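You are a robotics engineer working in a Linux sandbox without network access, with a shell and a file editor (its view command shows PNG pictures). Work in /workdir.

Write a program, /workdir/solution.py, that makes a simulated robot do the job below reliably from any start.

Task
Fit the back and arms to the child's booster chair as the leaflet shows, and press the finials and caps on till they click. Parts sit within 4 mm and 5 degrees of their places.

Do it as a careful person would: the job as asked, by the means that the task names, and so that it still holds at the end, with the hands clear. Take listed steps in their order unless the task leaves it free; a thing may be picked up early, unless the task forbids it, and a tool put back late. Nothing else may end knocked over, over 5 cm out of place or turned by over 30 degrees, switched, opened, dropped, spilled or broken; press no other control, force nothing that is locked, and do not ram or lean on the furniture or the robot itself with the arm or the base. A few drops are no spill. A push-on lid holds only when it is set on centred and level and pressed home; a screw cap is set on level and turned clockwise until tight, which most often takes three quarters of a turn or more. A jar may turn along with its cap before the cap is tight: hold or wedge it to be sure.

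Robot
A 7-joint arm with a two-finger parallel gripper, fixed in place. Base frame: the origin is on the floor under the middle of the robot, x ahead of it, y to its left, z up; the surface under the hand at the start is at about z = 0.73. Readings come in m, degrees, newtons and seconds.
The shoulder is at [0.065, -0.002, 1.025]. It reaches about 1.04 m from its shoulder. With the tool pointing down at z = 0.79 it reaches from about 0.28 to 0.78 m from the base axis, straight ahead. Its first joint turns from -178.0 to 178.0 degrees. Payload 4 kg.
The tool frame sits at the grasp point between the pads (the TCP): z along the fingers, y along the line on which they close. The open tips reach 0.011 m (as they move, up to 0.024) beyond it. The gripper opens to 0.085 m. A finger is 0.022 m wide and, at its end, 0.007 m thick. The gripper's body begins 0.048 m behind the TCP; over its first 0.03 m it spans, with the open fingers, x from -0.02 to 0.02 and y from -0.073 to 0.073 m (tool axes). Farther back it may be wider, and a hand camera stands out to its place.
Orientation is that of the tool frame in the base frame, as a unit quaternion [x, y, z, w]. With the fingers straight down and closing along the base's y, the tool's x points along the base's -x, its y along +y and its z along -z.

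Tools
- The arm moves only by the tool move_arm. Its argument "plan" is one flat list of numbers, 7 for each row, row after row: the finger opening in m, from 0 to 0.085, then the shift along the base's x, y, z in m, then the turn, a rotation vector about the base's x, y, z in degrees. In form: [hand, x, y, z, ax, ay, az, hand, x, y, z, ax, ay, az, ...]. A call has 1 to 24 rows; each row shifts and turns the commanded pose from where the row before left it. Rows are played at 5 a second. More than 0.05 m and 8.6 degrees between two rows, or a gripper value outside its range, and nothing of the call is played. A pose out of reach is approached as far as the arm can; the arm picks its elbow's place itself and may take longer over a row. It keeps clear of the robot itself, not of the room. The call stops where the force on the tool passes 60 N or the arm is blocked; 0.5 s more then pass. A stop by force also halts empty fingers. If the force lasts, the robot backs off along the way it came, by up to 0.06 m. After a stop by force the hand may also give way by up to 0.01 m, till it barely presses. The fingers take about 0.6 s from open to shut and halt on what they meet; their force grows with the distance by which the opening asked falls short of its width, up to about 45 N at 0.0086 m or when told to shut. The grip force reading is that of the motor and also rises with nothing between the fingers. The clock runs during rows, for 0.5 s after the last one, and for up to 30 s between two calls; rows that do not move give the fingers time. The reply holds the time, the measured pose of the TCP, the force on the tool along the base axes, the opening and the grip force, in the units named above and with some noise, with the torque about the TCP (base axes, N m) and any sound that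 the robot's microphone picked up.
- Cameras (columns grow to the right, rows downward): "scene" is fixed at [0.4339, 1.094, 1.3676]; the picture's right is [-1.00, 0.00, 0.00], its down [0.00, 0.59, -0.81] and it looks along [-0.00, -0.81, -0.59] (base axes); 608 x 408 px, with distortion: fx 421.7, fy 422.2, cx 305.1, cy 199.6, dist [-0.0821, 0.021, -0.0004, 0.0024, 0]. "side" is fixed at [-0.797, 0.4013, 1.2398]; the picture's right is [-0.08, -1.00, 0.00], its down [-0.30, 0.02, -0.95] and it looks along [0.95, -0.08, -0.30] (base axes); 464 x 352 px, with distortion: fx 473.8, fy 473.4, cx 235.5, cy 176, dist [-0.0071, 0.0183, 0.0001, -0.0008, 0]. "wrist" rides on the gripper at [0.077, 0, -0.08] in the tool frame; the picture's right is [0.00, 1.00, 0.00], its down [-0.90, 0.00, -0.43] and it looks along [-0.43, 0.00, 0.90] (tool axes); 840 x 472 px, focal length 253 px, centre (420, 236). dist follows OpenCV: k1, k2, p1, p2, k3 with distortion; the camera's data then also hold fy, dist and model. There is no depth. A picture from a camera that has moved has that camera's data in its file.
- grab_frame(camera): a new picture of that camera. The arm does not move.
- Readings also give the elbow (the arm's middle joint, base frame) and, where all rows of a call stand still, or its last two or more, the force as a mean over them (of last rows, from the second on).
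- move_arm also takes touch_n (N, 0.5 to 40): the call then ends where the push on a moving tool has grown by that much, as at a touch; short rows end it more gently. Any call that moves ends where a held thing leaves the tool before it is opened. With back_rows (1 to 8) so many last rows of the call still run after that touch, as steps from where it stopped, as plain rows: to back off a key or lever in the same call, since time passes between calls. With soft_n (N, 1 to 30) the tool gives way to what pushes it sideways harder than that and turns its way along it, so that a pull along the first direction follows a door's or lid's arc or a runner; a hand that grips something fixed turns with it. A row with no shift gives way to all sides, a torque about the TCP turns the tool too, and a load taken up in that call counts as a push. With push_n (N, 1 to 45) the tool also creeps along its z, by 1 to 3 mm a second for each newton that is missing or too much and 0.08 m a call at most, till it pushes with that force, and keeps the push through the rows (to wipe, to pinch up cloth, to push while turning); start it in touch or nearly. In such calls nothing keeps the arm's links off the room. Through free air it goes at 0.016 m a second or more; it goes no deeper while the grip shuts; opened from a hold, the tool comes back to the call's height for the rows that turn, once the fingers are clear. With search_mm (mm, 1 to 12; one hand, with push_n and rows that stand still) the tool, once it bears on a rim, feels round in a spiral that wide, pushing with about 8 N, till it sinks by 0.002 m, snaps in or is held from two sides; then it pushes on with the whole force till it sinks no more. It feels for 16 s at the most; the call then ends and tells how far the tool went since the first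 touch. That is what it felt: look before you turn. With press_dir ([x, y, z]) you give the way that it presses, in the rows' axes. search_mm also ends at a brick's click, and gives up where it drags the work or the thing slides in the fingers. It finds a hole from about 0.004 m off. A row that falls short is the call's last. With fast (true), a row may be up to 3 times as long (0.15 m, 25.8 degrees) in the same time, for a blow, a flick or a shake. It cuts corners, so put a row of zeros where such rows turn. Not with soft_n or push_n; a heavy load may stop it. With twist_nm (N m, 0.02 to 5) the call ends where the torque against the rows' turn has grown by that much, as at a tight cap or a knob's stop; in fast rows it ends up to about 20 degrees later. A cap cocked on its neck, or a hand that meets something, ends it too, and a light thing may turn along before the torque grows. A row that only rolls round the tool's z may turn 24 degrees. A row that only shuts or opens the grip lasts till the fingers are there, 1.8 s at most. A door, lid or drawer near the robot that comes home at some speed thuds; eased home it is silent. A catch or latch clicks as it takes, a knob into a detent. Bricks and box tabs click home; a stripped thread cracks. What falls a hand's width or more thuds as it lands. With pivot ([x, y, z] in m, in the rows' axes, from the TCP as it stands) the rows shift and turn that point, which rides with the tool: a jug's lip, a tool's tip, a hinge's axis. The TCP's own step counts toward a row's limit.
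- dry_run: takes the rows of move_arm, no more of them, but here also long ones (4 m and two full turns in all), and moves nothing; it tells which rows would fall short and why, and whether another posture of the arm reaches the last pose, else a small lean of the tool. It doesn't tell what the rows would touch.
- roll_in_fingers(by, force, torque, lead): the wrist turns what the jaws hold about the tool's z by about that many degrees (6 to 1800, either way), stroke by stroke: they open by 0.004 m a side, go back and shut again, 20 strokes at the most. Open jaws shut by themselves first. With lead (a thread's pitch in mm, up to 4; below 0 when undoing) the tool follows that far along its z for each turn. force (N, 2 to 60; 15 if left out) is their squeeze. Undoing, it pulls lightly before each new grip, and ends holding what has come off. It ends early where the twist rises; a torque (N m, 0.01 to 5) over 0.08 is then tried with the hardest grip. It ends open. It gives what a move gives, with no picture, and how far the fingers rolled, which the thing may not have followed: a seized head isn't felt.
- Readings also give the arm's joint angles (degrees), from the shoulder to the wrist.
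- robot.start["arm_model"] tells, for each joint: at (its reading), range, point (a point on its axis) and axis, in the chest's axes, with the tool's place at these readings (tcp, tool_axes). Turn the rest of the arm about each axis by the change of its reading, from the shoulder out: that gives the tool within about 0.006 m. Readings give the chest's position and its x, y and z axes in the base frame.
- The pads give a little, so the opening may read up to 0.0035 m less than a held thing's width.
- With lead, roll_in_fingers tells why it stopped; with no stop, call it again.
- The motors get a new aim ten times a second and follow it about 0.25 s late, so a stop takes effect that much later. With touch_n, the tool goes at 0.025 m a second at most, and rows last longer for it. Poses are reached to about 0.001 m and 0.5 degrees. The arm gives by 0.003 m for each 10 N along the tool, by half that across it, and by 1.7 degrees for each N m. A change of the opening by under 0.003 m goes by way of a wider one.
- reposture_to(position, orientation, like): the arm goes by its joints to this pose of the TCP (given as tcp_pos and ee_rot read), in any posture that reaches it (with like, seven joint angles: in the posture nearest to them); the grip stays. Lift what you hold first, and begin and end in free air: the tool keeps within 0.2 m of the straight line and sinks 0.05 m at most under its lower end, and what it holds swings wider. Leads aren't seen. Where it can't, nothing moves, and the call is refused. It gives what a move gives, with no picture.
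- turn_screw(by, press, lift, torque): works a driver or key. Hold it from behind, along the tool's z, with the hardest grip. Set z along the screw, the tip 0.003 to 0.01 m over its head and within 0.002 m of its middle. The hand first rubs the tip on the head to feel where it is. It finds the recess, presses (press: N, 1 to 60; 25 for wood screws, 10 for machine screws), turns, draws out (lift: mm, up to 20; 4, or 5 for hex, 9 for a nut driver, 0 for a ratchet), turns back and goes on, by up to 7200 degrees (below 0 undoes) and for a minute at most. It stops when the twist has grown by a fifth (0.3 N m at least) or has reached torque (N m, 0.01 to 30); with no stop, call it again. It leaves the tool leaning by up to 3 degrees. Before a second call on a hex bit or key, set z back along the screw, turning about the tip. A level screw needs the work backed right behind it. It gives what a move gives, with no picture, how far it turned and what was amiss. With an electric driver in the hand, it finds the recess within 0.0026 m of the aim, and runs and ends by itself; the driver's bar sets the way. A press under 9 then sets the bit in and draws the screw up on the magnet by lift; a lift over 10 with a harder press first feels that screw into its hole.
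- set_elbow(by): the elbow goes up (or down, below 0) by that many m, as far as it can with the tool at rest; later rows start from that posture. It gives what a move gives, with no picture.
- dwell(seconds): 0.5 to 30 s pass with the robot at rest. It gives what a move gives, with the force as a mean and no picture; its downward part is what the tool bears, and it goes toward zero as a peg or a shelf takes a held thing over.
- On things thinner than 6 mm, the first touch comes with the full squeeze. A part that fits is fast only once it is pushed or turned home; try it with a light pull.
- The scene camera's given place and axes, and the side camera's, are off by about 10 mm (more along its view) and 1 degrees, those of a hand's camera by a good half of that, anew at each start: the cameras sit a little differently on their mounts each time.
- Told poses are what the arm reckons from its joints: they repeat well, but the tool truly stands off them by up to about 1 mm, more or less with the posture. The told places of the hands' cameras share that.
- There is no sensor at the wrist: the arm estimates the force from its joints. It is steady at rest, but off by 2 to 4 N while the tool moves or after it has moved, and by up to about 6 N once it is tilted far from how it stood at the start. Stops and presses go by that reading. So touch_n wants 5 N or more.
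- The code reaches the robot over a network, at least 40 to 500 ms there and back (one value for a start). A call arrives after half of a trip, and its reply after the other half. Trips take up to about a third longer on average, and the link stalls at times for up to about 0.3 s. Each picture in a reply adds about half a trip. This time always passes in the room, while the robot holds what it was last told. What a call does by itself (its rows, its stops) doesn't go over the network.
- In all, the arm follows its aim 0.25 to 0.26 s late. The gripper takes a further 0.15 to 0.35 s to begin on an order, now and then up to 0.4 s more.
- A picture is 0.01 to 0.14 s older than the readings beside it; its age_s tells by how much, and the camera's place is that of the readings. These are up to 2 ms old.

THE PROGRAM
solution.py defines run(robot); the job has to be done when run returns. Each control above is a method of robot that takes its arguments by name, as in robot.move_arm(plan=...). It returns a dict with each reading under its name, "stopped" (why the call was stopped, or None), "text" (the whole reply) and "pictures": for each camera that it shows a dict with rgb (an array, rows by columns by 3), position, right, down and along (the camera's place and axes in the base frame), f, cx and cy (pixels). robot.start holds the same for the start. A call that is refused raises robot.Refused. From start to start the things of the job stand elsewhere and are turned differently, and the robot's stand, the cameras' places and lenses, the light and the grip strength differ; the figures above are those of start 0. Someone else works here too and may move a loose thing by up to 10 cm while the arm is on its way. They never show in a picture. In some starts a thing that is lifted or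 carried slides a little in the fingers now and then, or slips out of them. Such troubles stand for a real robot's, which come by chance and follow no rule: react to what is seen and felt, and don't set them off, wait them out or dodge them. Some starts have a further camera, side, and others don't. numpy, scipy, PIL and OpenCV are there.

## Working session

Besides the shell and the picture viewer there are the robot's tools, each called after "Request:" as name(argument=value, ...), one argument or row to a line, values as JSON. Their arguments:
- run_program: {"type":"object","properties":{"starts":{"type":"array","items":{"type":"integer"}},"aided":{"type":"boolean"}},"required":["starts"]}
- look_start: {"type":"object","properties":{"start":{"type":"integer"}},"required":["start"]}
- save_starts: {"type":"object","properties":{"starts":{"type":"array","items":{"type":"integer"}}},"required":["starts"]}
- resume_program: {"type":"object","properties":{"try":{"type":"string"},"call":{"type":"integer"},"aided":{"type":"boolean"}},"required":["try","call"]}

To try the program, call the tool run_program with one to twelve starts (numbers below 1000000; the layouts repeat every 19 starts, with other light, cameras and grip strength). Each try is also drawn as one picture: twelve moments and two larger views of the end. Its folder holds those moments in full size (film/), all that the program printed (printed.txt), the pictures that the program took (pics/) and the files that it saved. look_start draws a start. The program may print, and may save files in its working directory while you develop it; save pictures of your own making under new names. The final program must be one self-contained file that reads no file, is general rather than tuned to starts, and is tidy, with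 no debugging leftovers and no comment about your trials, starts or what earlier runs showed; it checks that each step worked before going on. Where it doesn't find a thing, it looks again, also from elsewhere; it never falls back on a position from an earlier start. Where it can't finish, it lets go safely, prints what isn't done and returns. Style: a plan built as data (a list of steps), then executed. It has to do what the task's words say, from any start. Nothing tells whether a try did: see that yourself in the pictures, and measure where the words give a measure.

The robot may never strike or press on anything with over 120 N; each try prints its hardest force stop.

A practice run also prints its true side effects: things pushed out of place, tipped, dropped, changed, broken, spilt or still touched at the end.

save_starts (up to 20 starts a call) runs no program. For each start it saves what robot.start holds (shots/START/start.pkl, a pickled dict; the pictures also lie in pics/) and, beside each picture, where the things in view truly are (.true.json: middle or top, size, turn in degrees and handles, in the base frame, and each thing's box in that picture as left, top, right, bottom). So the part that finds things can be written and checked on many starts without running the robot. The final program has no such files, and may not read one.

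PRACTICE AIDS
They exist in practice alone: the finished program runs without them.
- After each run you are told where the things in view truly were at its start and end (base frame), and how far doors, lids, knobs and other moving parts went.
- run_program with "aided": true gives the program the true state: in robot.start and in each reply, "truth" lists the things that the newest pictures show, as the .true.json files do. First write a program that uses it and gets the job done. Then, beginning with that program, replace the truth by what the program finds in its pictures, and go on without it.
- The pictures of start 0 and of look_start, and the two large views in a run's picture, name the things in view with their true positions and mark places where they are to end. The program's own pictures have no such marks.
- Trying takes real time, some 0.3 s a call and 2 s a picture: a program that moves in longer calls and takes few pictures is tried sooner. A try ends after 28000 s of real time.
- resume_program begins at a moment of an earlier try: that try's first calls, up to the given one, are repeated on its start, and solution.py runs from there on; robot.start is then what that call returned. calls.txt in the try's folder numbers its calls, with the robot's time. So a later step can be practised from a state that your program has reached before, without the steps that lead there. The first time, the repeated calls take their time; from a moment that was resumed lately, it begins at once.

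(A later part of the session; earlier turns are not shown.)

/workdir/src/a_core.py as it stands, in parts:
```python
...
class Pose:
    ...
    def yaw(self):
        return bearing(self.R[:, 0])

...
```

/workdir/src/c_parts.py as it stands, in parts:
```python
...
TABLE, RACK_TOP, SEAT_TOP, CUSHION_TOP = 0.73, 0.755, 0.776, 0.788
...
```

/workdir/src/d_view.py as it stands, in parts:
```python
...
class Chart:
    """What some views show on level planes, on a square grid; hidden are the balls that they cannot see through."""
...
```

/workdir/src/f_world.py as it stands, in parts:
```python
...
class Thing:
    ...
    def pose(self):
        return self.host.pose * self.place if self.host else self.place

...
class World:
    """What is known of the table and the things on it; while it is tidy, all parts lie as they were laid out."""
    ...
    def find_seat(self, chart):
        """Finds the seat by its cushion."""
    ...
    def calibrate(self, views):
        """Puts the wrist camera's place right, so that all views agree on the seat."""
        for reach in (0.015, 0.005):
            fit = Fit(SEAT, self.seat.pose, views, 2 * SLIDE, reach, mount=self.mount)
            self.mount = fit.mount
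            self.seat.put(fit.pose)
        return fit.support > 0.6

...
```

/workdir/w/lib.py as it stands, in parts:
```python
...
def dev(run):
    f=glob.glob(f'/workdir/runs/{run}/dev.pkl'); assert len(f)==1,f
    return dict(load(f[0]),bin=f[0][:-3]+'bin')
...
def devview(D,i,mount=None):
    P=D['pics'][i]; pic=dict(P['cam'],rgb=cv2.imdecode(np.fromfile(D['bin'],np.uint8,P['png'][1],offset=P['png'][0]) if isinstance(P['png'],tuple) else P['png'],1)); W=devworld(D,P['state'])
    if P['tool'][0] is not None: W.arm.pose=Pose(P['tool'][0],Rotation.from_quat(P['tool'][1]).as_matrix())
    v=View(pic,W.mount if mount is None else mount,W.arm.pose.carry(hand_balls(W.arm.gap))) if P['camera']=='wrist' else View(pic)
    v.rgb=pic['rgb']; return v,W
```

View /workdir/w/a.png

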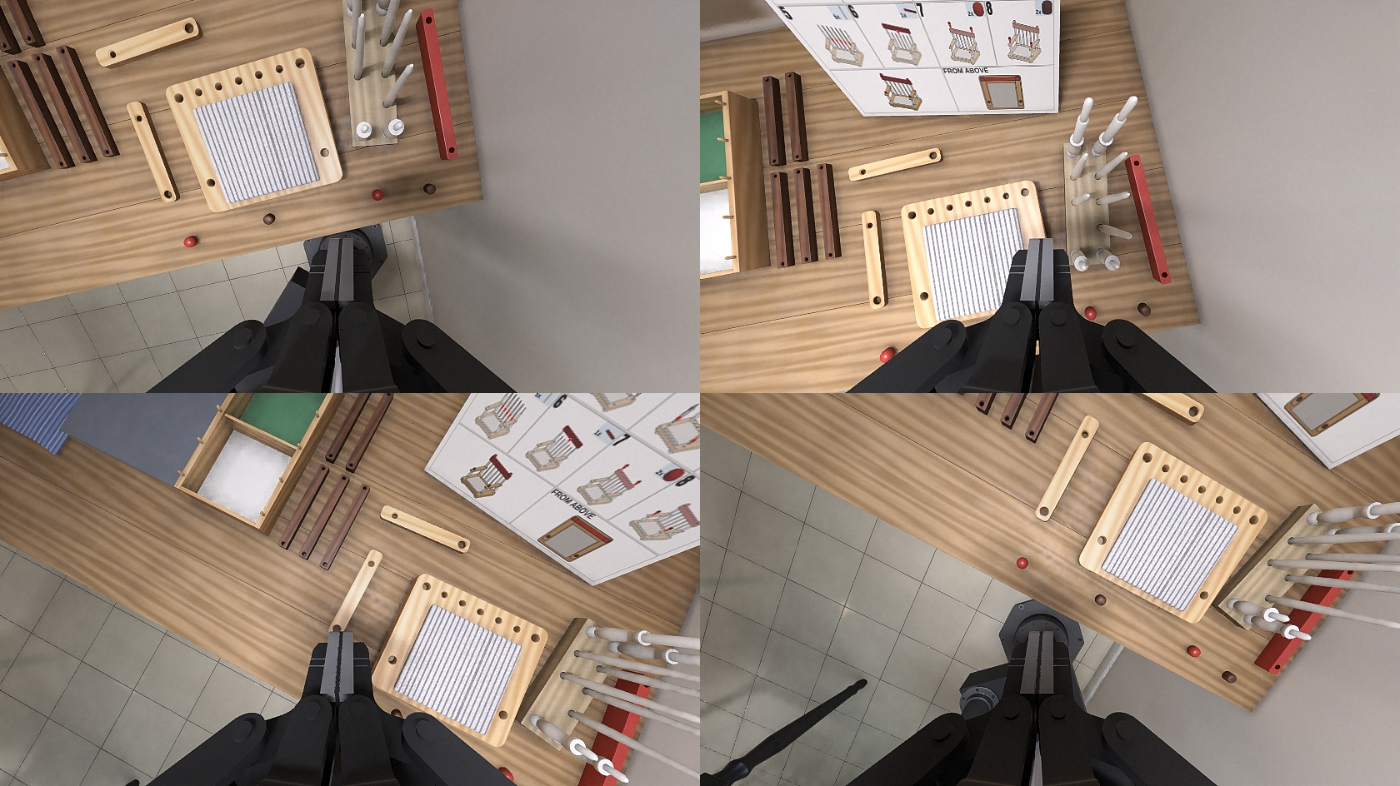

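```bash
cd /workdir; ls; ls w | head -80; cat w/t13.py; grep -n "def survey" -A70 src/h_job.py
```

```text
pics
runs
shots
solution.py
src
start0
w
a.png
a.txt
armbench.py
armset.pkl
armset.py
b.png
b.txt
ba0.py
bars.py
base0.py
bench.py
build.sh
cam.py
d0.npy
d2.txt
dropbench.py
drops.txt
drops_all.txt
dropset.py
e.py
e1.py
e2.py
e3.py
e4.py
e5.py
e6.py
e7.py
e8.py
e9.py
ed.py
elb.npy
elb.py
elb2.py
elb3.py
ends.py
exp.py
exp1.py
exp2.py
exp_face.py
exp_tip.py
fallen.pkl
fallset.py
fb.py
ff.py
ff2.py
ff3.py
final_v1.py
final_v2.py
gm.py
held_t.py
held_v.py
hm.py
kin_t.py
knobs.pkl
knobs.txt
lib.py
lying.py
m_scene_0.png
m_scene_18.png
m_scene_9.png
m_wrist_0.png
m_wrist_12.png
m_wrist_18.png
m_wrist_6.png
maps.py
mem.py
misses.py
mkworlds.py
mont.py
mounts.pkl
n.txt
n0.txt
n1.txt
new.npy
o.png
o1.py
o2.py
o3.py
o4.py
o5.py
from lib import *
D=dev('063_start280'); V=[devview(D,j,np.zeros(6))[0] for j in range(len(D['pics'])) if D['pics'][j]['camera']=='wrist'][1:6]
cv2.imwrite('a.png',np.vstack([np.hstack([cv2.resize(v.rgb[...,::-1],(700,393)) for v in V[k:k+2]]) for k in (0,2)]))
W=World(); seat=np.array([0.401,0.404,SEAT_TOP]); ch=Chart(V[1:3],seat,0.2,0.005)
for sc,c in ch.search(*SEAT.rests[0][:2],SEAT_TOP,most=2):
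    for q in range(4):
        g=c.nudged([0,0,0,0,0,90*q]).nudged([0,0.018,0,0,0,0]); f=Fit(SEAT,g,ch.views,2*SLIDE,0.012,mount=np.zeros(6))
        for v in V: v.pose=v.told
        h=Fit(Assembly(Thing(SEAT,g),[]),g,ch.views,2*SLIDE,0.012,mount=np.zeros(6))
        for v in V: v.pose=v.told
        print(round(sc,2),g.p.round(3),g.yaw.round(),round(f.support,2),f.count,round(h.support,2),h.count,h.pose.p.round(3))
print(W.find_seat(ch)); print(W.calibrate(V), W.mount)
73:    def survey(self):
74-        """Finds the seat, the table round it and all the parts."""
75-        arm, world, kin = self.arm, self.world, self.kin
76-        world.forget()
77-        seat = self.spot_seat()
78-        out, radius = kin.outward(seat), min(apart(seat, kin.shoulder) - 0.03, 0.61)
79-        arm.face(out)
80-        views = []
81-        arm.opening = 0.0
82-        for side, *polar in OVERVIEW + [(0, radius, 1.01, -70, 0, 0)]:
83-            arm.move(kin.pose([out + side, *polar]))
84-            views.append(self.look())
85-        if not (world.find_seat(Chart(views[1:3], seat, 0.2, 0.005)) and world.calibrate(views)):
86-            raise Trouble("the seat was not found")
87-        if not world.find_rack(Chart(views, world.seat.pose.p, 0.52, 0.004)):
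88-            raise Trouble("the rack was not found")
89-        self.chart_ground(views)
90-        self.travel(kin.pose([out, radius + 0.03, 0.91, 60, 0, 0]), 0.085)
91-        views.append(self.look())
92-        world.calibrate(views)
93-        world.take_stock(views)
94-        self.chart_ground(views)
95-        if world.missing():
96-            self.search(LOOKOUTS[1:])
97-        world.tidy = False
98-
99-    def chart_ground(self, views):
100-        self.world.ground = Ground(views, self.world.things, self.kin.shoulder)
101-        self.kin.walls = self.world.ground.walls
102-
103-    def views_from(self, poses):
104-        """Pictures from those of the poses that the hand can get to."""
105-        views = []
106-        for pose in poses:
107-            if self.kin.slack(pose) > 0 and self.world.clearance(pose.carry(self.body()), [self.held]) > 0.015:
108-                with suppress(NoWay):
109-                    self.travel(pose, 0.0)
110-                    views.append(self.look())
111-        return views
112-
113-    def look_closely(self, thing):
114-        """Finds the thing anew in views from all sides, or drops it from the list; gives those views."""
115-        world, thing.unsure = self.world, False
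116-        views = self.views_from(self.planner.viewpoints(thing.middle))
117-        world.things.remove(thing)
118-        found = len(views) > 1 and world.find_fallen(thing.kind, views, thing.middle, 0.14, 0.55)
119-        if found:
120-            thing.put(found.pose, found.host)
121-            if thing.kind in KNOBS:
122-                world.find_mouth(thing, views)
123-        (world.things if found else world.mirages).append(thing)
124-        return views
125-
126-    def search(self, lookouts=LOOKOUTS):
127-        """Looks over the table again, from more places for as long as a part is missing."""
128-        world, views = self.world, []
129-        for polars in lookouts:
130-            out = self.kin.outward(world.seat.pose.p)
131-            views = views[-7:] + self.views_from(self.kin.pose(np.add(polars, [out, 0, 0, 0, 0, 0])))
132-            if views:
133-                world.take_stock(views)
134-            for thing in world.spare():
135-                if thing.unsure:
136-                    views += self.look_closely(thing)[::2]
137-            if not world.missing():
138-                return
139-
140-    def check(self, host, view, least=0.15, ignoring=()):
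141-        """Puts the place of the seat or the rack right, if it is in sight; gives its pose as this view has it."""
142-        fit = self.world.fit_host(host, [view], SETTLED, ignoring=ignoring)
143-        if fit.count < 12:
```

```bash
cd /workdir; cat src/f_world.py
```

```text
# --------------------------------------------------------------------------- what is where

SLIDE = np.array([0.006, 0.006, 0, 0, 0, 3.0])
SETTLED = np.array([0.004, 0.004, 0.0007, 0.15, 0.15, 2.0])
LEANING = np.array([0.0003, 0.0003, 0.0005, 1.0, 1.0, 0])
SEATED = np.array([0.002, 0.002, 0.001, 1.5, 1.5, 1.5])
FALLEN = np.array([0.004, 0.004, 0.003, 3.0, 3.0, 3.0])
ROLLED = np.array([0.004, 0.004, 0.0007, 0, 0, 15.0])
TUMBLED = np.array([0.002, 0.002, 0.002, 6.0, 6.0, 6.0])


class Thing:
    """A part; one that sits in or on a host moves with it. An unsure one is to be looked at closely."""

    def __init__(self, kind, pose, host=None):
        self.kind, self.fitted, self.unsure = kind, False, False
        self.put(pose, host)

    def put(self, pose, host=None):
        self.host, self.place = host, host.pose.inverse() * pose if host else pose

    @property
    def pose(self):
        return self.host.pose * self.place if self.host else self.place

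    @property
    def balls(self):
        return self.pose.carry(self.kind.balls)

    @property
    def middle(self):
        return self.pose(self.kind.middle)

    @property
    def stands(self):
        """Whether it is a turned part on end, which a spin leaves alike."""
        return self.kind.round and abs(self.pose.R[2, 2]) > 0.7

    @property
    def level(self):
        """Axes on the table with x along it; for the seat, its own."""
        along = self.pose.R[:, 2 if self.kind.round else 0]
        return self.pose if self.kind is SEAT else Pose.flat(at_height(self.middle, TABLE), bearing(along))

    @property
    def roll(self):
        """How far a bar lies rolled over, in whole quarter turns."""
        return 90 * round(np.arctan2(*self.pose.R[2, 1:]) / (np.pi / 2)) if self.kind in BARS else 0

    def bounds(self, margin=0.0):
        balls = self.balls
        return (balls[:, :3] - balls[:, 3:]).min(0) - margin, (balls[:, :3] + balls[:, 3:]).max(0) + margin

    def distance(self, points):
        return self.kind.distance(self.pose.local(points))


class Assembly:
    """A host with the parts that stand on it, as one shape in its axes; of the loose pegs in the rack, only the feet."""

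    def __init__(self, host, parts):
        self.members, self.found = [(host.kind, Pose())] + [(part.kind, part.place) for part in parts], {}
        self.height = 0.04 if host.kind is RACK else np.inf

    def edges(self, eye):
        key = next((seen for seen in self.found if norm(eye - seen) < 0.02), tuple(eye))
        if key not in self.found:
            found = []
            for kind, place in self.members:
                points, normals, tints = kind.edges(place.local(eye))
                others = [at.carry(other.balls) for other, at in self.members[1:] if at is not place] + [np.zeros((0, 4))]
                points = place(points)
                lowest = 0.002 if kind.grips else -np.inf
                keep = ~behind(np.vstack(others), eye, points) & (points[:, 2] > lowest) & (points[:, 2] < self.height)
                found.append((points[keep], normals[keep] @ place.R.T, tints[keep]))
            self.found[key] = [np.vstack(column) for column in zip(*found)]
        return self.found[key]


class Ground:
    """The table: its edges, the low clutter on it, and what stands in the way beyond the work."""

    def __init__(self, views, things, shoulder):
        seat = things[0].pose.p
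        self.chart = chart = Chart(views, seat, 0.7, 0.004)
        stack, middle = chart.stack(chart.points(TABLE)), chart.layer(TABLE + 0.01)
        known = np.min([t.distance(chart.points(TABLE + 0.005)) for t in things], axis=0)
        plain = (stack.mean(-1) > -0.9) & (stack @ RED < 0.3)
        pale, offset = np.where(plain, stack @ PALE, np.inf).min(0), chart.xy - seat[:2]
        seen = np.isfinite(pale)
        pale = np.clip(pale - np.median(pale[seen & (norm(offset) < 0.25)]), 0, 0.3) * (known > 0.02)

        def border(angle, cells):
            """The sharpest end of the wood across this direction, as (sharpness, angle, distance)."""
            bins = np.clip(offset[cells] @ heading(angle)[:2] / chart.cell + 0.5, 0, 170).astype(int)
            profile = np.bincount(bins, pale[cells], 171) / (np.bincount(bins, minlength=171) + 5)
            step = np.correlate(profile, np.array([-1, -1, -1, -3, -3, -3, 3, 3, 3, 1, 1, 1]) / 12)[20:]
            return step.max(), angle, (step.argmax() + 25.5) * chart.cell

        near = seen & (norm(offset) < 0.5)
        _, facing, depth = max(border(bearing(shoulder - seat) + a, near) for a in np.arange(-50, 50, 1.0))
        inland, self.walls = depth - offset @ heading(facing)[:2], np.zeros((0, 3))
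        strip = seen & (inland > 0.01) & (inland < 0.4)
        for side in (-90, 90):
            _, angle, length = border(facing + side, strip)
            within = length - offset @ heading(angle)[:2]
            if (pale[strip & (within < -0.01)] > 0.1).mean() > 0.85:
                self.walls = np.vstack([self.walls, at_height(heading(angle), length + seat @ heading(angle))])
        walled = off_walls(self.walls, chart.xy)
        on_table, shade = (inland > 0.01) & (walled > 0.01) & (known > 0.012), middle.mean(-1)
        dark = shade - cv2.medianBlur(np.uint8(np.clip(100 * shade + 128, 0, 255)), 75) / 100 + 1.28 < -0.3
        brown = (abs(middle @ RED - 0.17) < 0.12) & (pale < 0.29)
        clutter = self.patches(on_table & dark & brown, 2, 0.012) & (known > 0.022)
        foreign = self.patches(on_table & seen & (pale > 0.17) & (shade > -0.5) & (inland > 0.1) & ~clutter, 6, 0.008)
        out = chart.xy - shoulder[:2]
        radius, sector, begins = norm(out), (bearing(out) + 180).astype(int), np.full(361, np.inf)
        np.minimum.at(begins, sector[foreign], radius[foreign])
        self.clutter, self.beyond = self.signed(clutter), self.signed(radius >= begins[sector])
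        self.edge, self.shoulder = np.float32(np.min([inland, walled, self.beyond], axis=0)), shoulder

    def patches(self, cells, spur, area):
        """The large patches that these cells form, with gaps filled in and specks and spurs left out."""
        cells, filled = cells.astype(np.uint8), np.zeros(cells.shape, np.uint8)
        for operation, radius in ((cv2.MORPH_OPEN, 1), (cv2.MORPH_CLOSE, 7), (cv2.MORPH_OPEN, spur)):
            cells = cv2.morphologyEx(cells, operation, disc(radius))
        for contour in cv2.findContours(cells, cv2.RETR_EXTERNAL, cv2.CHAIN_APPROX_SIMPLE)[0]:
            if cv2.contourArea(contour) * self.chart.cell ** 2 > area:
                cv2.fillPoly(filled, [contour], 1)
        return filled > 0

    def signed(self, cells):
        """Distance to these cells, below zero within them."""
        outside, inside = (cv2.distanceTransform(m.astype(np.uint8), cv2.DIST_L2, 5) for m in (~cells, cells))
        return (np.minimum(outside, 250) - inside - np.sign(outside - inside) / 2) * np.float32(self.chart.cell)

    def distance(self, points):
        """How far these places are from all that; what stands beyond the work, as the leaflet does, leans back."""
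        wall, clutter = off_walls(self.walls, points), self.chart.read(self.clutter, points)
        height, outward = points[..., 2] - TABLE, unit(points[..., :2] - self.shoulder[:2])
        beyond = self.chart.read(self.beyond, points[..., :2] - 0.45 * (height[..., None] - 0.02) * outward)
        return np.min([wall, beyond, height, np.hypot(np.maximum(clutter, 0), np.maximum(height - 0.02, 0))], axis=0)

    def inland(self, points):
        """How far these places are from the table's edge and from clutter."""
        return np.minimum(self.chart.read(self.edge, points), self.chart.read(self.clutter, points))


class World:
    """What is known of the table and the things on it; while it is tidy, all parts lie as they were laid out."""

    def __init__(self):
        self.forget()

    def forget(self):
        self.things, self.mirages, self.mount, self.tidy = [], [], np.zeros(6), True
        self.seat = self.rack = self.ground = self.lost_at = None

    def all(self, kind):
        return [t for t in self.things if t.kind is kind]

    def guests(self, host):
        return [t for t in self.things if t.host is host]

    def spare(self, kind=None):
        """The parts that are still to be fitted."""
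        return [t for t in self.things if t.kind.grips and not t.fitted and kind in (None, t.kind)]

    def standing_at(self, pose):
        return next((t for t in self.things if t.kind.grips and norm(t.pose.p - pose.p) < 0.008), None)

    @contextmanager
    def imagining(self, more=(), less=()):
        real = self.things
        self.things = [t for t in (*real, *more) if t not in less]
        try:
            yield
        finally:
            self.things = real

    def gaps(self, balls, gaps, ignoring):
        points = balls[..., :3]
        for thing in self.things:
            if thing not in ignoring:
                low, high = thing.bounds(0.09)
                near = ((points > low) & (points < high)).all(-1)
                gaps[near] = np.minimum(gaps[near], thing.distance(points[near]))
        return np.minimum((gaps - balls[..., 3]).min(-1), 0.04)

    def clearance(self, balls, ignoring=()):
        """The least gap between the balls (last axis but one) and anything else."""
        return self.gaps(balls, self.ground.distance(balls[..., :3]), ignoring)

    def room(self, balls, ignoring=()):
        """The same for balls that lie on the table, with its edge counted in."""
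        return self.gaps(balls, self.ground.inland(balls[..., :3]), ignoring)

    def floor(self, points):
        """The height of what is under these places: the table, the rack, the seat or a bar of the chair."""
        heights = np.full(points.shape[:-1], TABLE)
        for thing in [self.rack, self.seat] + [t for t in self.things if t.fitted and t.kind in BARS]:
            for slab in thing.kind.solids:
                local = thing.pose.local(points) - slab.middle
                over = (abs(local[..., :2]) < slab.half[:2] + 0.002).all(-1) & (local[..., 2] > -slab.half[2] - 0.02)
                heights[over] = thing.pose.p[2] + slab.top[2] + 0.001
        return heights

    def hiders(self, *ignoring):
        return np.vstack([t.balls for t in self.things if t not in ignoring] + [np.zeros((0, 4))])

    def fit(self, thing, views, doubt=None, reach=0.006, shade=None):
        """Unless told otherwise, a loose thing may have slid, and one that stands in a hole may lean."""
        kind, pose = thing.kind, thing.pose
        doubt = (LEANING if thing.host else SLIDE) if doubt is None else doubt
        shade = 0.5 * (kind in PEGS and thing.host is not self.rack) if shade is None else shade
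        sunk = kind in PEGS and thing.host is not None
        return Fit(kind, pose, views, doubt * np.r_[np.ones(5), not thing.stands], reach, self.hiders(thing, thing.host),
                   pose.p[2] + 0.002 if sunk else 0.0, frame=pose if thing.host else Pose(thing.middle), shade=shade)

    def follow(self, thing, views, reach=0.006):
        """The same for a part that may have moved; a bar whose ends don't show is sought along its length."""
        fit = self.fit(thing, views, reach=reach)
        if thing.kind not in BARS or thing.host or fit.ends > 0.3:
            return fit
        with self.imagining(less=[thing]):
            other = self.fit(self.slid(thing, views, fit.pose), views, reach=reach)
        return other if other.ends > 0.4 and other.score > fit.score + 0.2 else fit

    def has_slid(self, thing, view):
        """Whether the view shows a bar better at another place along its length."""
        with self.imagining(less=[thing]):
            here = self.fit(thing, [view])
            there = self.fit(self.slid(thing, [view], here.pose), [view])
        best = there if there.support + there.score > here.support + here.score + 0.25 else here
        return apart(best.pose.p, thing.pose.p) > 0.006

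    def fit_host(self, host, views, doubt=SLIDE, reach=0.005, ignoring=(), mount=None):
        """The pose of the seat or the rack, by the parts on it as well."""
        parts = [t for t in self.guests(host) if t not in ignoring]
        return Fit(Assembly(host, parts), host.pose, views, doubt, reach, self.hiders(host, *parts), mount=mount)

    def find_seat(self, chart):
        """Finds the seat by its cushion."""
        if self.seat is None:
            self.seat = Thing(SEAT, Pose())
            self.things.append(self.seat)
        before, fits, mount = self.seat.pose, [], None if self.mount.any() else self.mount
        for (_, cushion), yaw in product(chart.search(*SEAT.rests[0][:2], SEAT_TOP, most=2), range(0, 360, 90)):
            self.seat.put(cushion.nudged([0, 0, 0, 0, 0, yaw]).nudged([0, 0.018, 0, 0, 0, 0]))
            fits.append(self.fit_host(self.seat, chart.views, 2 * SLIDE, 0.012, mount=mount))
            for view in chart.views:
                view.pose = view.told.nudged(self.mount)
        best = max((fit for fit in fits if fit.support > 0.5), key=lambda fit: fit.support, default=None)
        self.seat.put(best.pose if best else before)
        return best is not None

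    def calibrate(self, views):
        """Puts the wrist camera's place right, so that all views agree on the seat."""
        for reach in (0.015, 0.005):
            fit = Fit(SEAT, self.seat.pose, views, 2 * SLIDE, reach, mount=self.mount)
            self.mount = fit.mount
            self.seat.put(fit.pose)
        return fit.support > 0.6

    def find_rack(self, chart):
        """Finds the rack by its holes and the pegs that still stand in them."""
        if self.rack is None:
            self.rack = Thing(RACK, Pose())
            self.things += [self.rack] + [Thing(kind, place, self.rack) for kind, place in RACK_HOLES]
        before, fits = self.rack.pose, []
        signs = rack_signs([self.standing_at(before * place) for _, place in RACK_HOLES])
        off_seat = self.seat.distance(chart.points(RACK_TOP)) > 0.03
        for _, guess in [(0, before)] + chart.search(signs, 360, RACK_TOP, off_seat, 3):
            self.rack.put(guess)
            fits.append(self.fit_host(self.rack, chart.views, reach=0.008))
        best = max(fits, key=lambda fit: (fit.support - 0.35) * fit.count)
        self.rack.put(best.pose if best.support > 0.35 else before)
        return best.support > 0.35

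    def settle(self, thing, views):
        """Slides a loose thing, or leans one that stands in a hole, to where the views show it best; gives the score."""
        kind, pose, steps = thing.kind, thing.pose, np.linspace(-1, 1, 15)
        yaws = (0,) if thing.host or kind in KNOBS or thing.stands else (-3, -1.5, 0, 1.5, 3)
        x, y, yaw = (v.ravel() for v in np.meshgrid(steps, steps, yaws))
        if thing.host:
            moves, pivot = Pose(np.zeros((len(x), 3)), hand(0, 4.5 * x, 4.5 * y) @ DOWN), Pose(pose.p - 0.01 * UP)
        else:
            moves, pivot = Pose.flat(np.column_stack([x, y, 0 * x]) * 0.014, yaw), Pose(thing.middle)
        poses, hidden = pivot * moves * (pivot.inverse() * pose), self.hiders(thing, thing.host)
        clear = np.vstack([view.rate(kind, pose, poses, hidden, 0.0) for view in views])
        scores = clear.sum(0) / (len(clear) + 20)
        thing.put(poses[scores.argmax()], thing.host)
        return scores.max()

    def vacant(self, points, gap):
        on_table = (self.ground.chart.read(self.ground.edge, points) > -0.02) | (self.floor(points) > TABLE)
        return on_table & (np.min([t.distance(points) for t in self.things], axis=0) > gap)

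    def free_holes(self, kind, exact=False):
        """The places in the rack and on the seat that would take a part of this kind, as (host, pose)."""
        takers = [kind] if exact or kind not in PEGS else PEGS if kind is SPINDLE else [BACK_POST, ARM_POST]
        places = [(host, host.pose * place) for host, holes in ((self.rack, RACK_HOLES), (self.seat, CHAIR))
                  for other, place in holes if other in takers]
        return [(host, pose) for host, pose in places if not self.standing_at(pose)]

    def find_loose(self, kind, chart):
        """One more part of this kind that lies on the table as it should; None if there is none."""
        places, rest = chart.points(TABLE + 0.012), kind.rests[0]
        allowed = self.vacant(places, 0.008) & (self.ground.inland(places) > -0.012)
        guesses = chart.search(rest.signs, rest.period, TABLE, allowed, 16 if kind in KNOBS else 8)
        things = [Thing(kind, pose) for _, guess in guesses for pose in rest.ways(guess)]
        things.sort(key=lambda thing: -self.settle(thing, chart.views))
        fits = [self.fit(thing, chart.views, reach=0.003) for thing in things[:3]]
        best = max(fits, key=lambda fit: fit.support, default=None)
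        return Thing(kind, best.pose) if best and best.support > 0.68 else None

    def knob_landings(self, kind, rest, chart):
        """Where the chart may show a knob that rests so, on the table, the rack or the chair."""
        found = []
        for z in (TABLE, RACK_TOP, SEAT_TOP, CUSHION_TOP, *(SEAT_TOP + first_place(knob).p[2] for knob in KNOBS)):
            places = chart.points(z + 0.01)
            allowed = (abs(self.floor(places) - z) < 0.005) & self.vacant(places, 0.003)
            allowed &= (self.ground.inland(places) > -0.012) | (z > TABLE)
            found += [Thing(kind, pose * rest.pose) for _, pose in chart.search(rest.signs, 0, z, allowed, 10)]
        found.sort(key=lambda thing: -self.settle(thing, chart.views))
        return [Thing(kind, way) for thing in found[:3] for way in rest.ways(thing.pose * rest.pose.inverse())]

    def find_mouth(self, thing, views):
        """Turns a knob about its middle so that its mouth lies on the dark spot that the views show, if there is one."""
        tilt, yaw = (v.ravel() for v in np.meshgrid(range(70, 181, 10), range(0, 360, 10)))
        poses = Pose(np.tile(thing.middle, (len(yaw), 1)), hand(yaw, tilt) @ DOWN) * Pose(-thing.kind.middle)
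        rings = np.vstack([radius * heading(np.arange(0, 360, 45)) for radius in (0.003, 0.0068)])
        points, total, weight = poses.carry(np.pad(rings, ((0, 0), (0, 1))))[..., :3], 0, 0.3
        for view in views:
            hole, lip = (np.sort(half, 1) for half in np.split(view.colours(points) @ LIGHT, 2, axis=1))
            facing = np.maximum(dot(unit(poses.p - view.pose.p), poses.R[..., 2]) - 0.2, 0) * np.isfinite(hole + lip).all(1)
            total, weight = total + facing * np.nan_to_num(lip[:, 2] - hole[:, -3]), weight + facing
        if (total / weight).max() > 0.25:
            thing.put(poses[(total / weight).argmax()])
            thing.put(self.fit(thing, views, TUMBLED, 0.002, 0.5).pose)

    def landings(self, kind, rest, chart):
        """Where the chart may show a long part that rests so, at any height and slope."""
        found, best = [], []
        for z in np.linspace(TABLE, CUSHION_TOP, 6):
            places = chart.points(z + 0.01)
            allowed = self.vacant(places, 0.0) & (self.ground.inland(places) > -0.012)
            found += [chart.climb(rest.signs, pose) for _, pose in chart.search(rest.signs, rest.period, z, allowed, 4)]
        for _, pose in sorted(found, key=lambda f: -f[0]):
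            has_room = self.vacant((pose * rest.pose)(kind.balls[:, :3]), 0.0).mean() > 0.7
            if has_room and all(norm(pose.p - other.p) > 0.015 for other in best):
                best.append(pose)
        things = [Thing(kind, way) for pose in best[:5] for way in rest.ways(pose)]
        things.sort(key=lambda thing: -self.settle(thing, chart.views))
        return things[:4] + [self.slid(thing, chart.views) for thing in things[:4]]

    def leanings(self, kind, chart):
        """Where the chart's views may show a peg at any slope, as it leans on the chair or the rack."""
        known, random = self.hiders(self.seat, self.rack) + [0, 0, 0, 0.001], np.random.default_rng(0)
        images = [view.ridges(known, self.ground) for view in chart.views]
        half, places = np.ptp(kind.balls[:, 2]) / 2, chart.points(TABLE)

        def shown(points):
            return sum(view.sample(image, view.pixels(points)) for view, image in zip(chart.views, images))

        def rated(lines):
            points = lines[:, :1] + np.linspace(-half, half, 25)[:, None] * unit(lines[:, 1:])
            return np.where(points[..., 2] > self.floor(points), shown(points), -1).mean(1)

        near = np.minimum(self.seat.distance(places), self.rack.distance(places)) < 0.12
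        near &= self.ground.inland(places) > 0
        points = (places[near][:, None] + np.outer(np.arange(0.005, 0.2, 0.005), UP)).reshape(-1, 3)
        points = points[np.argsort(-shown(points))[:9000]]
        points = points[self.vacant(points, 0.002) & (points[:, 2] > self.floor(points))][:2000]
        if not len(points):
            return []
        a, b = random.choice(points, (2, 50000))
        lines = np.stack([(a + b) / 2, half * unit(b - a)], 1)[abs(norm(a - b) / half - 1.3) < 0.7][:6000]
        scores, things = rated(lines), []
        while len(things) < 8 and scores.max(initial=0) > 0:
            best = lines[scores.argmax()]
            for spread in (0.006, 0.004, 0.003, 0.002, 0.001):
                jitter, slide = random.normal(size=(200, 2, 3)), random.normal(size=(200, 1, 1))
                tries = best + spread * (jitter + slide * [3 * unit(best[1]), 0 * UP])
                best = tries[np.argsort(-rated(tries))[:8]].mean(0)
            scores[(norm(np.cross(lines[:, 0] - best[0], unit(best[1]))) < 0.03) | (scores == scores.max())] = 0
            for R in (turn_onto(UP, side * unit(best[1])) for side in (1, -1)):
                things.append(self.slid(Thing(kind, Pose(best[0] - R @ kind.middle, R)), chart.views))
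        return things

    def standings(self, kind, views, near):
        """Where the views may show a peg that stands on its end near this place."""
        def stood(p):
            return Pose(at_height(p, self.floor(p[None])[0] - 0.001 - kind.solids[0].z[0]))

        steps = np.linspace(-0.056, 0.056, 5)
        things = [Thing(kind, stood(near + [x, y, 0])) for x in steps for y in steps]
        things.sort(key=lambda thing: -self.settle(thing, views))
        return [Thing(kind, stood(thing.pose.p)) for thing in things if self.vacant(thing.middle, 0.008)][:2]

    def slid(self, thing, views, pose=None):
        """A long thing like this one, at the place along its length where its ends show best."""
        pose = pose or self.fit(thing, views, FALLEN, 0.004, 0.5).pose
        way, hidden = pose.R[:, 2 if thing.kind.round else 0], self.hiders()
        poses = [pose.shifted(way * length) for length in np.arange(-0.1, 0.1, 0.005)]
        clear = [np.concatenate([view.match(thing.kind, pose, 0.002, hidden, 0.0, 0.0)[3] for view in views])
                 for pose in poses]
        return Thing(thing.kind, poses[np.argmax([(found - 0.45).sum() for found in clear])])

    def mirage(self, thing, pose):
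        """Whether the part can't be at this pose: within another, amid clutter, or where a close look showed none."""
        middle = pose(thing.kind.middle)
        if not (thing.host or (self.vacant(middle, 0.0) and self.ground.chart.read(self.ground.clutter, middle) > -0.025)):
            return True
        return any(other.kind is thing.kind and norm(other.middle - middle) < 0.025 for other in self.mirages)

    def find_fallen(self, kind, views, middle, half, least):
        """One more part of this kind near the middle, however it has come to rest; None if none has the least support."""
        hidden, lost_here = self.hiders() * [1, 1, 1, 0.9], self.lost_at is not None and apart(self.lost_at, middle) < half
        charts = [Chart(views, middle, half, 0.004, hidden)]
        things = [Thing(kind, pose, host) for host, pose in self.free_holes(kind) if apart(pose.p, middle) < half]
        for thing in things:
            self.settle(thing, views)
        if kind in PEGS:
            things += self.leanings(kind, charts[0]) + (self.standings(kind, views, self.lost_at) if lost_here else [])
        if kind in BARS and lost_here and half > 0.2:
            charts.append(Chart(views, self.lost_at, 0.14, 0.004, hidden))
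        for rest, chart in product(kind.rests, charts):
            things += (self.knob_landings if kind in KNOBS else self.landings)(kind, rest, chart)
        doubt = ROLLED if kind in KNOBS else FALLEN
        fits = [(self.fit(thing, views, None if thing.host else doubt, 0.004, 0.5), thing) for thing in things]
        found = [(fit, thing) for fit, thing in fits if fit.support > least and not self.mirage(thing, fit.pose)]
        if not found:
            return None
        fit, thing = max(found, key=lambda f: max((f[0].support - 0.55) * f[0].count, f[0].support - 0.55))
        thing.put(fit.pose, thing.host)
        thing.unsure = True
        return thing

    def missing(self):
        kinds = [kind for kind, _ in CHAIR]
        return [kind for kind in (RAIL, ARMREST, *KNOBS, *PEGS) for _ in range(kinds.count(kind) - len(self.all(kind)))]

    def take_stock(self, views):
        """Checks all that may have moved against these views, and looks for the parts that are missing."""
        chart = Chart(views, self.seat.pose.p, 0.52, 0.004)
        fit = self.fit(self.seat, views, 2 * SLIDE, 0.008)
        if fit.support > 0.6 or not self.find_seat(chart):
            if fit.support < 0.4:
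                raise Trouble("the seat was not found")
            self.seat.put(fit.pose)
        self.find_rack(chart)
        for thing in self.spare():
            if thing.host in (None, self.rack, self.seat):
                self.settle(thing, views)
                fit = self.follow(thing, views, 0.003)
                thing.put(fit.pose, thing.host)
                if fit.support < (0.35 if thing.host else 0.6) and fit.count > 30:
                    self.things.remove(thing)
        for kind in self.missing():
            thing = self.find_loose(kind, chart) if self.tidy and kind not in PEGS else None
            self.things += filter(None, [thing or self.find_fallen(kind, views, self.seat.pose.p, 0.52, 0.45)])
```

```bash
cd /workdir/w; sed -n 1,72p ../src/h_job.py; grep -n "OVERVIEW" ../src/*.py; cat lib.py | head -80; cat > t14.py <<'E'
from lib import *
import time
D=dev('063_start280'); 
def views(): return [devview(D,j,np.zeros(6))[0] for j in range(len(D['pics'])) if D['pics'][j]['camera']=='wrist'][1:6]
seat=np.array([0.401,0.404,SEAT_TOP])
for idx in ([1,2],[0],[3],[4],[0,3],[0,1,2,3,4],[1],[2],[0,3,4]):
    V=views(); W=World(); t=time.time()
    ok=W.find_seat(Chart([V[i] for i in idx],seat,0.2,0.005))
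    p=W.seat.pose
    print(idx,ok,p.p.round(3),p.yaw.round(), ok and W.calibrate(V), W.seat.pose.p.round(3), W.seat.pose.yaw.round(), W.mount.round(3), round(time.time()-t,1))
E
python t14.py
```

```text
# --------------------------------------------------------------------------- the work

# Where the pads meet a part, and how far it may be off along and about the tool's axes there.
PADS = np.array([0, 0, 0.017])
PEG_PLAY = np.array([0.001, 0.001, 0.0004, 1.2, 2.5, 1.0])
BAR_PLAY = np.array([0.0006, 0.0007, 0.0004, 0.5, 1.5, 0.7])
KNOB_PLAY = np.array([0.0007, 0.001, 0.001, 0, 0, 0])
FOOT_PLAY = np.array([0, 0, 0, 0, 2.0, 0])
SWINGS = (2.5, 5, 8, 11, 14, 17, *range(21, 61, 4))

# How high a peg is over its place when its foot bears on the rim of the hole.
ON_RIM = 0.0185

# Places to look from, as polar poses with the bearing counted from the seat's.
OVERVIEW = [(-20, 0.41, 1.08, 0, 15, 0), (-17, 0.55, 1.08, 0, 30, 0),
            (20, 0.55, 1.08, 0, 30, 0), (22, 0.41, 1.08, 0, 15, 0)]
LOOKOUTS = [OVERVIEW + [(0, 0.6, 1.05, -70, 0, 0)],
            [(side, 0.45, 1.03, 0, 0, 0) for side in (50, 25, 0, -20, -38)],
            [(side, 0.7, 1.06, 0, 25, 0) for side in (-22, -8, 8, 24, 40)]]

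# Where to try next after a miss: offsets toward the camera and across (m).
PECKS = np.array([(0, 0), (0, 0), (1.5, 0), (-1.5, 0), (0, 1.5), (0, -1.5), (3, 0), (-3, 0),
                  (2, 2), (-2, -2), (2, -2), (-2, 2)]) * MM


class Fitter:
    def __init__(self, robot):
        self.robot, self.arm, self.world = robot, Arm(robot), World()
        self.kin, self.planner = self.arm.kin, Planner(self.world, self.arm.kin)
        self.hold = self.origin = self.width = None

    @property
    def held(self):
        return next(iter(self.world.guests(self.arm)), None)

    def body(self):
        """The hand and what it holds, as balls in the tool's axes."""
        held = self.held
        return np.vstack([hand_balls(self.arm.gap)] + ([held.place.carry(held.kind.balls)] if held else []))

    def look(self, at_held=False):
        """A picture from the hand; the next move starts from where the hand truly is."""
        arm = self.arm
        arm.aim = arm.pose
        return View(arm.picture(), self.world.mount, arm.pose.carry(hand_balls(arm.gap) if at_held else self.body()))

    def travel(self, goal, opening=None):
        arm, held = self.arm, self.held
        arm.right_wrist()
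        opening = arm.opening if opening is None else opening
        body = self.body() if held else np.vstack([self.body(), hand_balls(opening)])
        rows = Route(self.world, self.kin, arm.aim, goal, body, [held]).rows
        arm.opening = opening
        arm.follow(rows)

    # ---- finding things

    def spot_seat(self):
        """Roughly where the seat is; for as long as no camera shows it, the hand turns to other sides."""
        arm, shoulder = self.arm, self.kin.shoulder
        for side in (None, 0, 40, -40):
            if side is not None:
                arm.face(side)
            found = []
            for name in self.robot.start["pictures"]:
                view = self.look() if name == "wrist" else View(arm.picture(name))
                chart = Chart([view], shoulder, 0.95, 0.008)
                found += chart.search(*SEAT.rests[0][:2], SEAT_TOP, abs(apart(chart.xy, shoulder) - 0.65) < 0.3, 1)
            if found:
                return max(found, key=lambda f: f[0])[1].p
        raise Trouble("the seat was not found")

../src/h_job.py:15:OVERVIEW = [(-20, 0.41, 1.08, 0, 15, 0), (-17, 0.55, 1.08, 0, 30, 0),
../src/h_job.py:17:LOOKOUTS = [OVERVIEW + [(0, 0.6, 1.05, -70, 0, 0)],
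../src/h_job.py:82:        for side, *polar in OVERVIEW + [(0, radius, 1.01, -70, 0, 0)]:
../src/h_job.py:476:        views = self.views_from(self.kin.pose(np.add(OVERVIEW[::-1], [self.kin.outward(world.seat.pose.p), 0, 0, 0, 0, 0])))
import sys,glob,pickle,json,os,time
sys.path.insert(0,'/workdir/w')
from mont import mont
from truth import truth,start
SRC=sorted(glob.glob(os.environ.get('SRC','/workdir/src')+'/*.py'))
import numpy as np; np.set_printoptions(suppress=True,linewidth=170)
for _f in SRC: exec(compile(open(_f).read(),_f,'exec'))
def mkview(l,mount=np.zeros(6)):
    v=View(l['pic'],mount,Pose(l['p'],l['R']).carry(hand_balls(l['gap']))); v.rgb=l['pic']['rgb']; v.name=l['name']; v.gap=l['gap']; return v
def load(f): return pickle.load(open(f,'rb'))
def survey(s,mount=np.zeros(6)):
    D=load(sorted(glob.glob(f'/workdir/runs/0[01][08]_start{s}/log.pkl'))[-1])
    return {l['name']:mkview(l,mount) for l in D['log']},D['start']
SV=[12,13,7,8,9,11,14,15,16,2,5,17]
def tr(s,n): return [t for t in truth(s%19) if n in t['name']]
def draw(view,items,k=3,pad=20,box=None,size=None,mask=True):
    """items: (kind,pose)"""
    E=[]
    for kind,pose in items:
        P,n,t=kind.edges(pose.local(view.pose.p)); E.append(view.pixels(pose(P)))
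    E=np.vstack(E); H,W=view.rgb.shape[:2]
    if box is None:
        I=E[(E[:,0]>0)&(E[:,0]<W)&(E[:,1]>0)&(E[:,1]<H)]
        if not len(I): I=np.array([[0,0],[W,H]])
        box=(max(int(I[:,0].min()-pad),0),max(int(I[:,1].min()-pad),0),min(int(I[:,0].max()+pad),W),min(int(I[:,1].max()+pad),H))
    if size: k=min(size[0]/(box[2]-box[0]),size[1]/(box[3]-box[1]))
    im=view.rgb[box[1]:box[3],box[0]:box[2],::-1].copy()
    if mask: im[view.free[box[1]:box[3],box[0]:box[2]]<0.5,0]|=64
    im=cv2.resize(im,None,fx=k,fy=k,interpolation=cv2.INTER_CUBIC)
    for p in (E-box[:2]+0.5)*k-0.5:
        if abs(p).max()<1e4: cv2.circle(im,(int(p[0]*16),int(p[1]*16)),14,(0,255,0),-1,cv2.LINE_AA,4)
    return im
def planes(w, c):
    if w.shape[1] == 3: return w
    if w.min() > 0.99: return np.zeros((0, 3))
    y, x = np.nonzero(abs(w) < 0.1); k = np.linalg.lstsq(np.column_stack([-(x * 0.004 + c[0]), -(y * 0.004 + c[1]), np.ones(len(x))]), w[y, x], rcond=None)[0]
    return k[None]
def world_of(s):
    d=load('/workdir/w/worlds.pkl')[s]; K=Kinematics.__new__(Kinematics); K.__dict__.update(d['K']); W=World(); kinds={k.name:k for k in globals().values() if isinstance(k,Kind)}
    for n,p,R,h in d['things']:
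        t=Thing(kinds[n],Pose(p,R),W.rack if h else None); W.things.append(t)
        if n=='seat': W.seat=t
        if n=='rack': W.rack=t
    G=W.ground=Ground.__new__(Ground); G.walls,G.edge,G.clutter,c,G.beyond=d['ground']; G.walls=K.walls=planes(G.walls,c); G.shoulder=K.shoulder; G.chart=Chart([],c+0.7,0.7,0.004)
    return W,K
KINDS={k.name:k for k in list(globals().values()) if isinstance(k,Kind)}
class FakeArm(Arm):
    pose=gap=None
    def __init__(s): pass
def dev(run):
    f=glob.glob(f'/workdir/runs/{run}/dev.pkl'); assert len(f)==1,f
    return dict(load(f[0]),bin=f[0][:-3]+'bin')
def devworld(D,d):
    W=World(); W.mount=d['mount']; A=FakeArm(); A.pose=Pose(*d['tool']); A.gap=d['gap']; W.arm=A
    W.things=[Thing(KINDS[n],Pose(p,R)) for n,p,R,h,x in d['things']]
    for t,(n,p,R,h,x) in zip(W.things,d['things']): t.host=None if h is None else A if h=='arm' else W.things[h]; t.__dict__.update(x)
    W.seat=next(iter(W.all(SEAT)),None); W.rack=next(iter(W.all(RACK)),None); W.held=next(iter(W.guests(A)),None)
    if D['ground']:
        G=W.ground=Ground.__new__(Ground); G.walls,G.edge,G.clutter,c=D['ground'][:4]; G.shoulder=d['kin']['shoulder']; G.beyond=D['ground'][4] if len(D['ground'])>4 else G.walls; G.walls=planes(G.walls,c); G.chart=Chart([],c+0.7,0.7,0.004)
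    W.tidy=False; A.held_by=W.held and W.held.kind.grips[d.get('grip') or 0]
    W.kin=Kinematics.__new__(Kinematics); W.kin.__dict__.update(d['kin']); W.kin.walls=W.ground.walls if W.ground else np.zeros((0,3))
    return W
def devview(D,i,mount=None):
    P=D['pics'][i]; pic=dict(P['cam'],rgb=cv2.imdecode(np.fromfile(D['bin'],np.uint8,P['png'][1],offset=P['png'][0]) if isinstance(P['png'],tuple) else P['png'],1)); W=devworld(D,P['state'])
    if P['tool'][0] is not None: W.arm.pose=Pose(P['tool'][0],Rotation.from_quat(P['tool'][1]).as_matrix())
    v=View(pic,W.mount if mount is None else mount,W.arm.pose.carry(hand_balls(W.arm.gap))) if P['camera']=='wrist' else View(pic)
    v.rgb=pic['rgb']; return v,W
[1, 2] False [0. 0. 0.] 0.0 False [0. 0. 0.] 0.0 [0. 0. 0. 0. 0. 0.] 0.3
[0] True [0.396 0.408 0.776] -43.0 True [0.402 0.404 0.776] -44.0 [ 0.005 -0.004  0.018  0.108 -0.585  0.552] 0.5
[3] True [0.399 0.407 0.776] -44.0 True [0.402 0.404 0.776] -44.0 [ 0.005 -0.004  0.018  0.108 -0.584  0.552] 0.5
[4] True [0.406 0.407 0.776] -43.0 True [0.402 0.404 0.776] -44.0 [ 0.005 -0.004  0.018  0.107 -0.584  0.553] 0.4
[0, 3] True [0.396 0.408 0.776] -43.0 True [0.402 0.404 0.776] -44.0 [ 0.005 -0.004  0.018  0.108 -0.585  0.552] 0.6
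[0, 1, 2, 3, 4] True [0.402 0.404 0.776] -44.0 True [0.402 0.404 0.776] -44.0 [ 0.005 -0.004  0.018  0.108 -0.584  0.552] 0.9
[1] False [0. 0. 0.] 0.0 False [0. 0. 0.] 0.0 [0. 0. 0. 0. 0. 0.] 0.2
[2] True [0.399 0.402 0.776] -44.0 True [0.402 0.404 0.776] -44.0 [ 0.005 -0.004  0.018  0.107 -0.585  0.552] 0.4
[0, 3, 4] True [0.401 0.404 0.776] -44.0 True [0.402 0.404 0.776] -44.0 [ 0.005 -0.004  0.018  0.108 -0.584  0.552] 0.9
```

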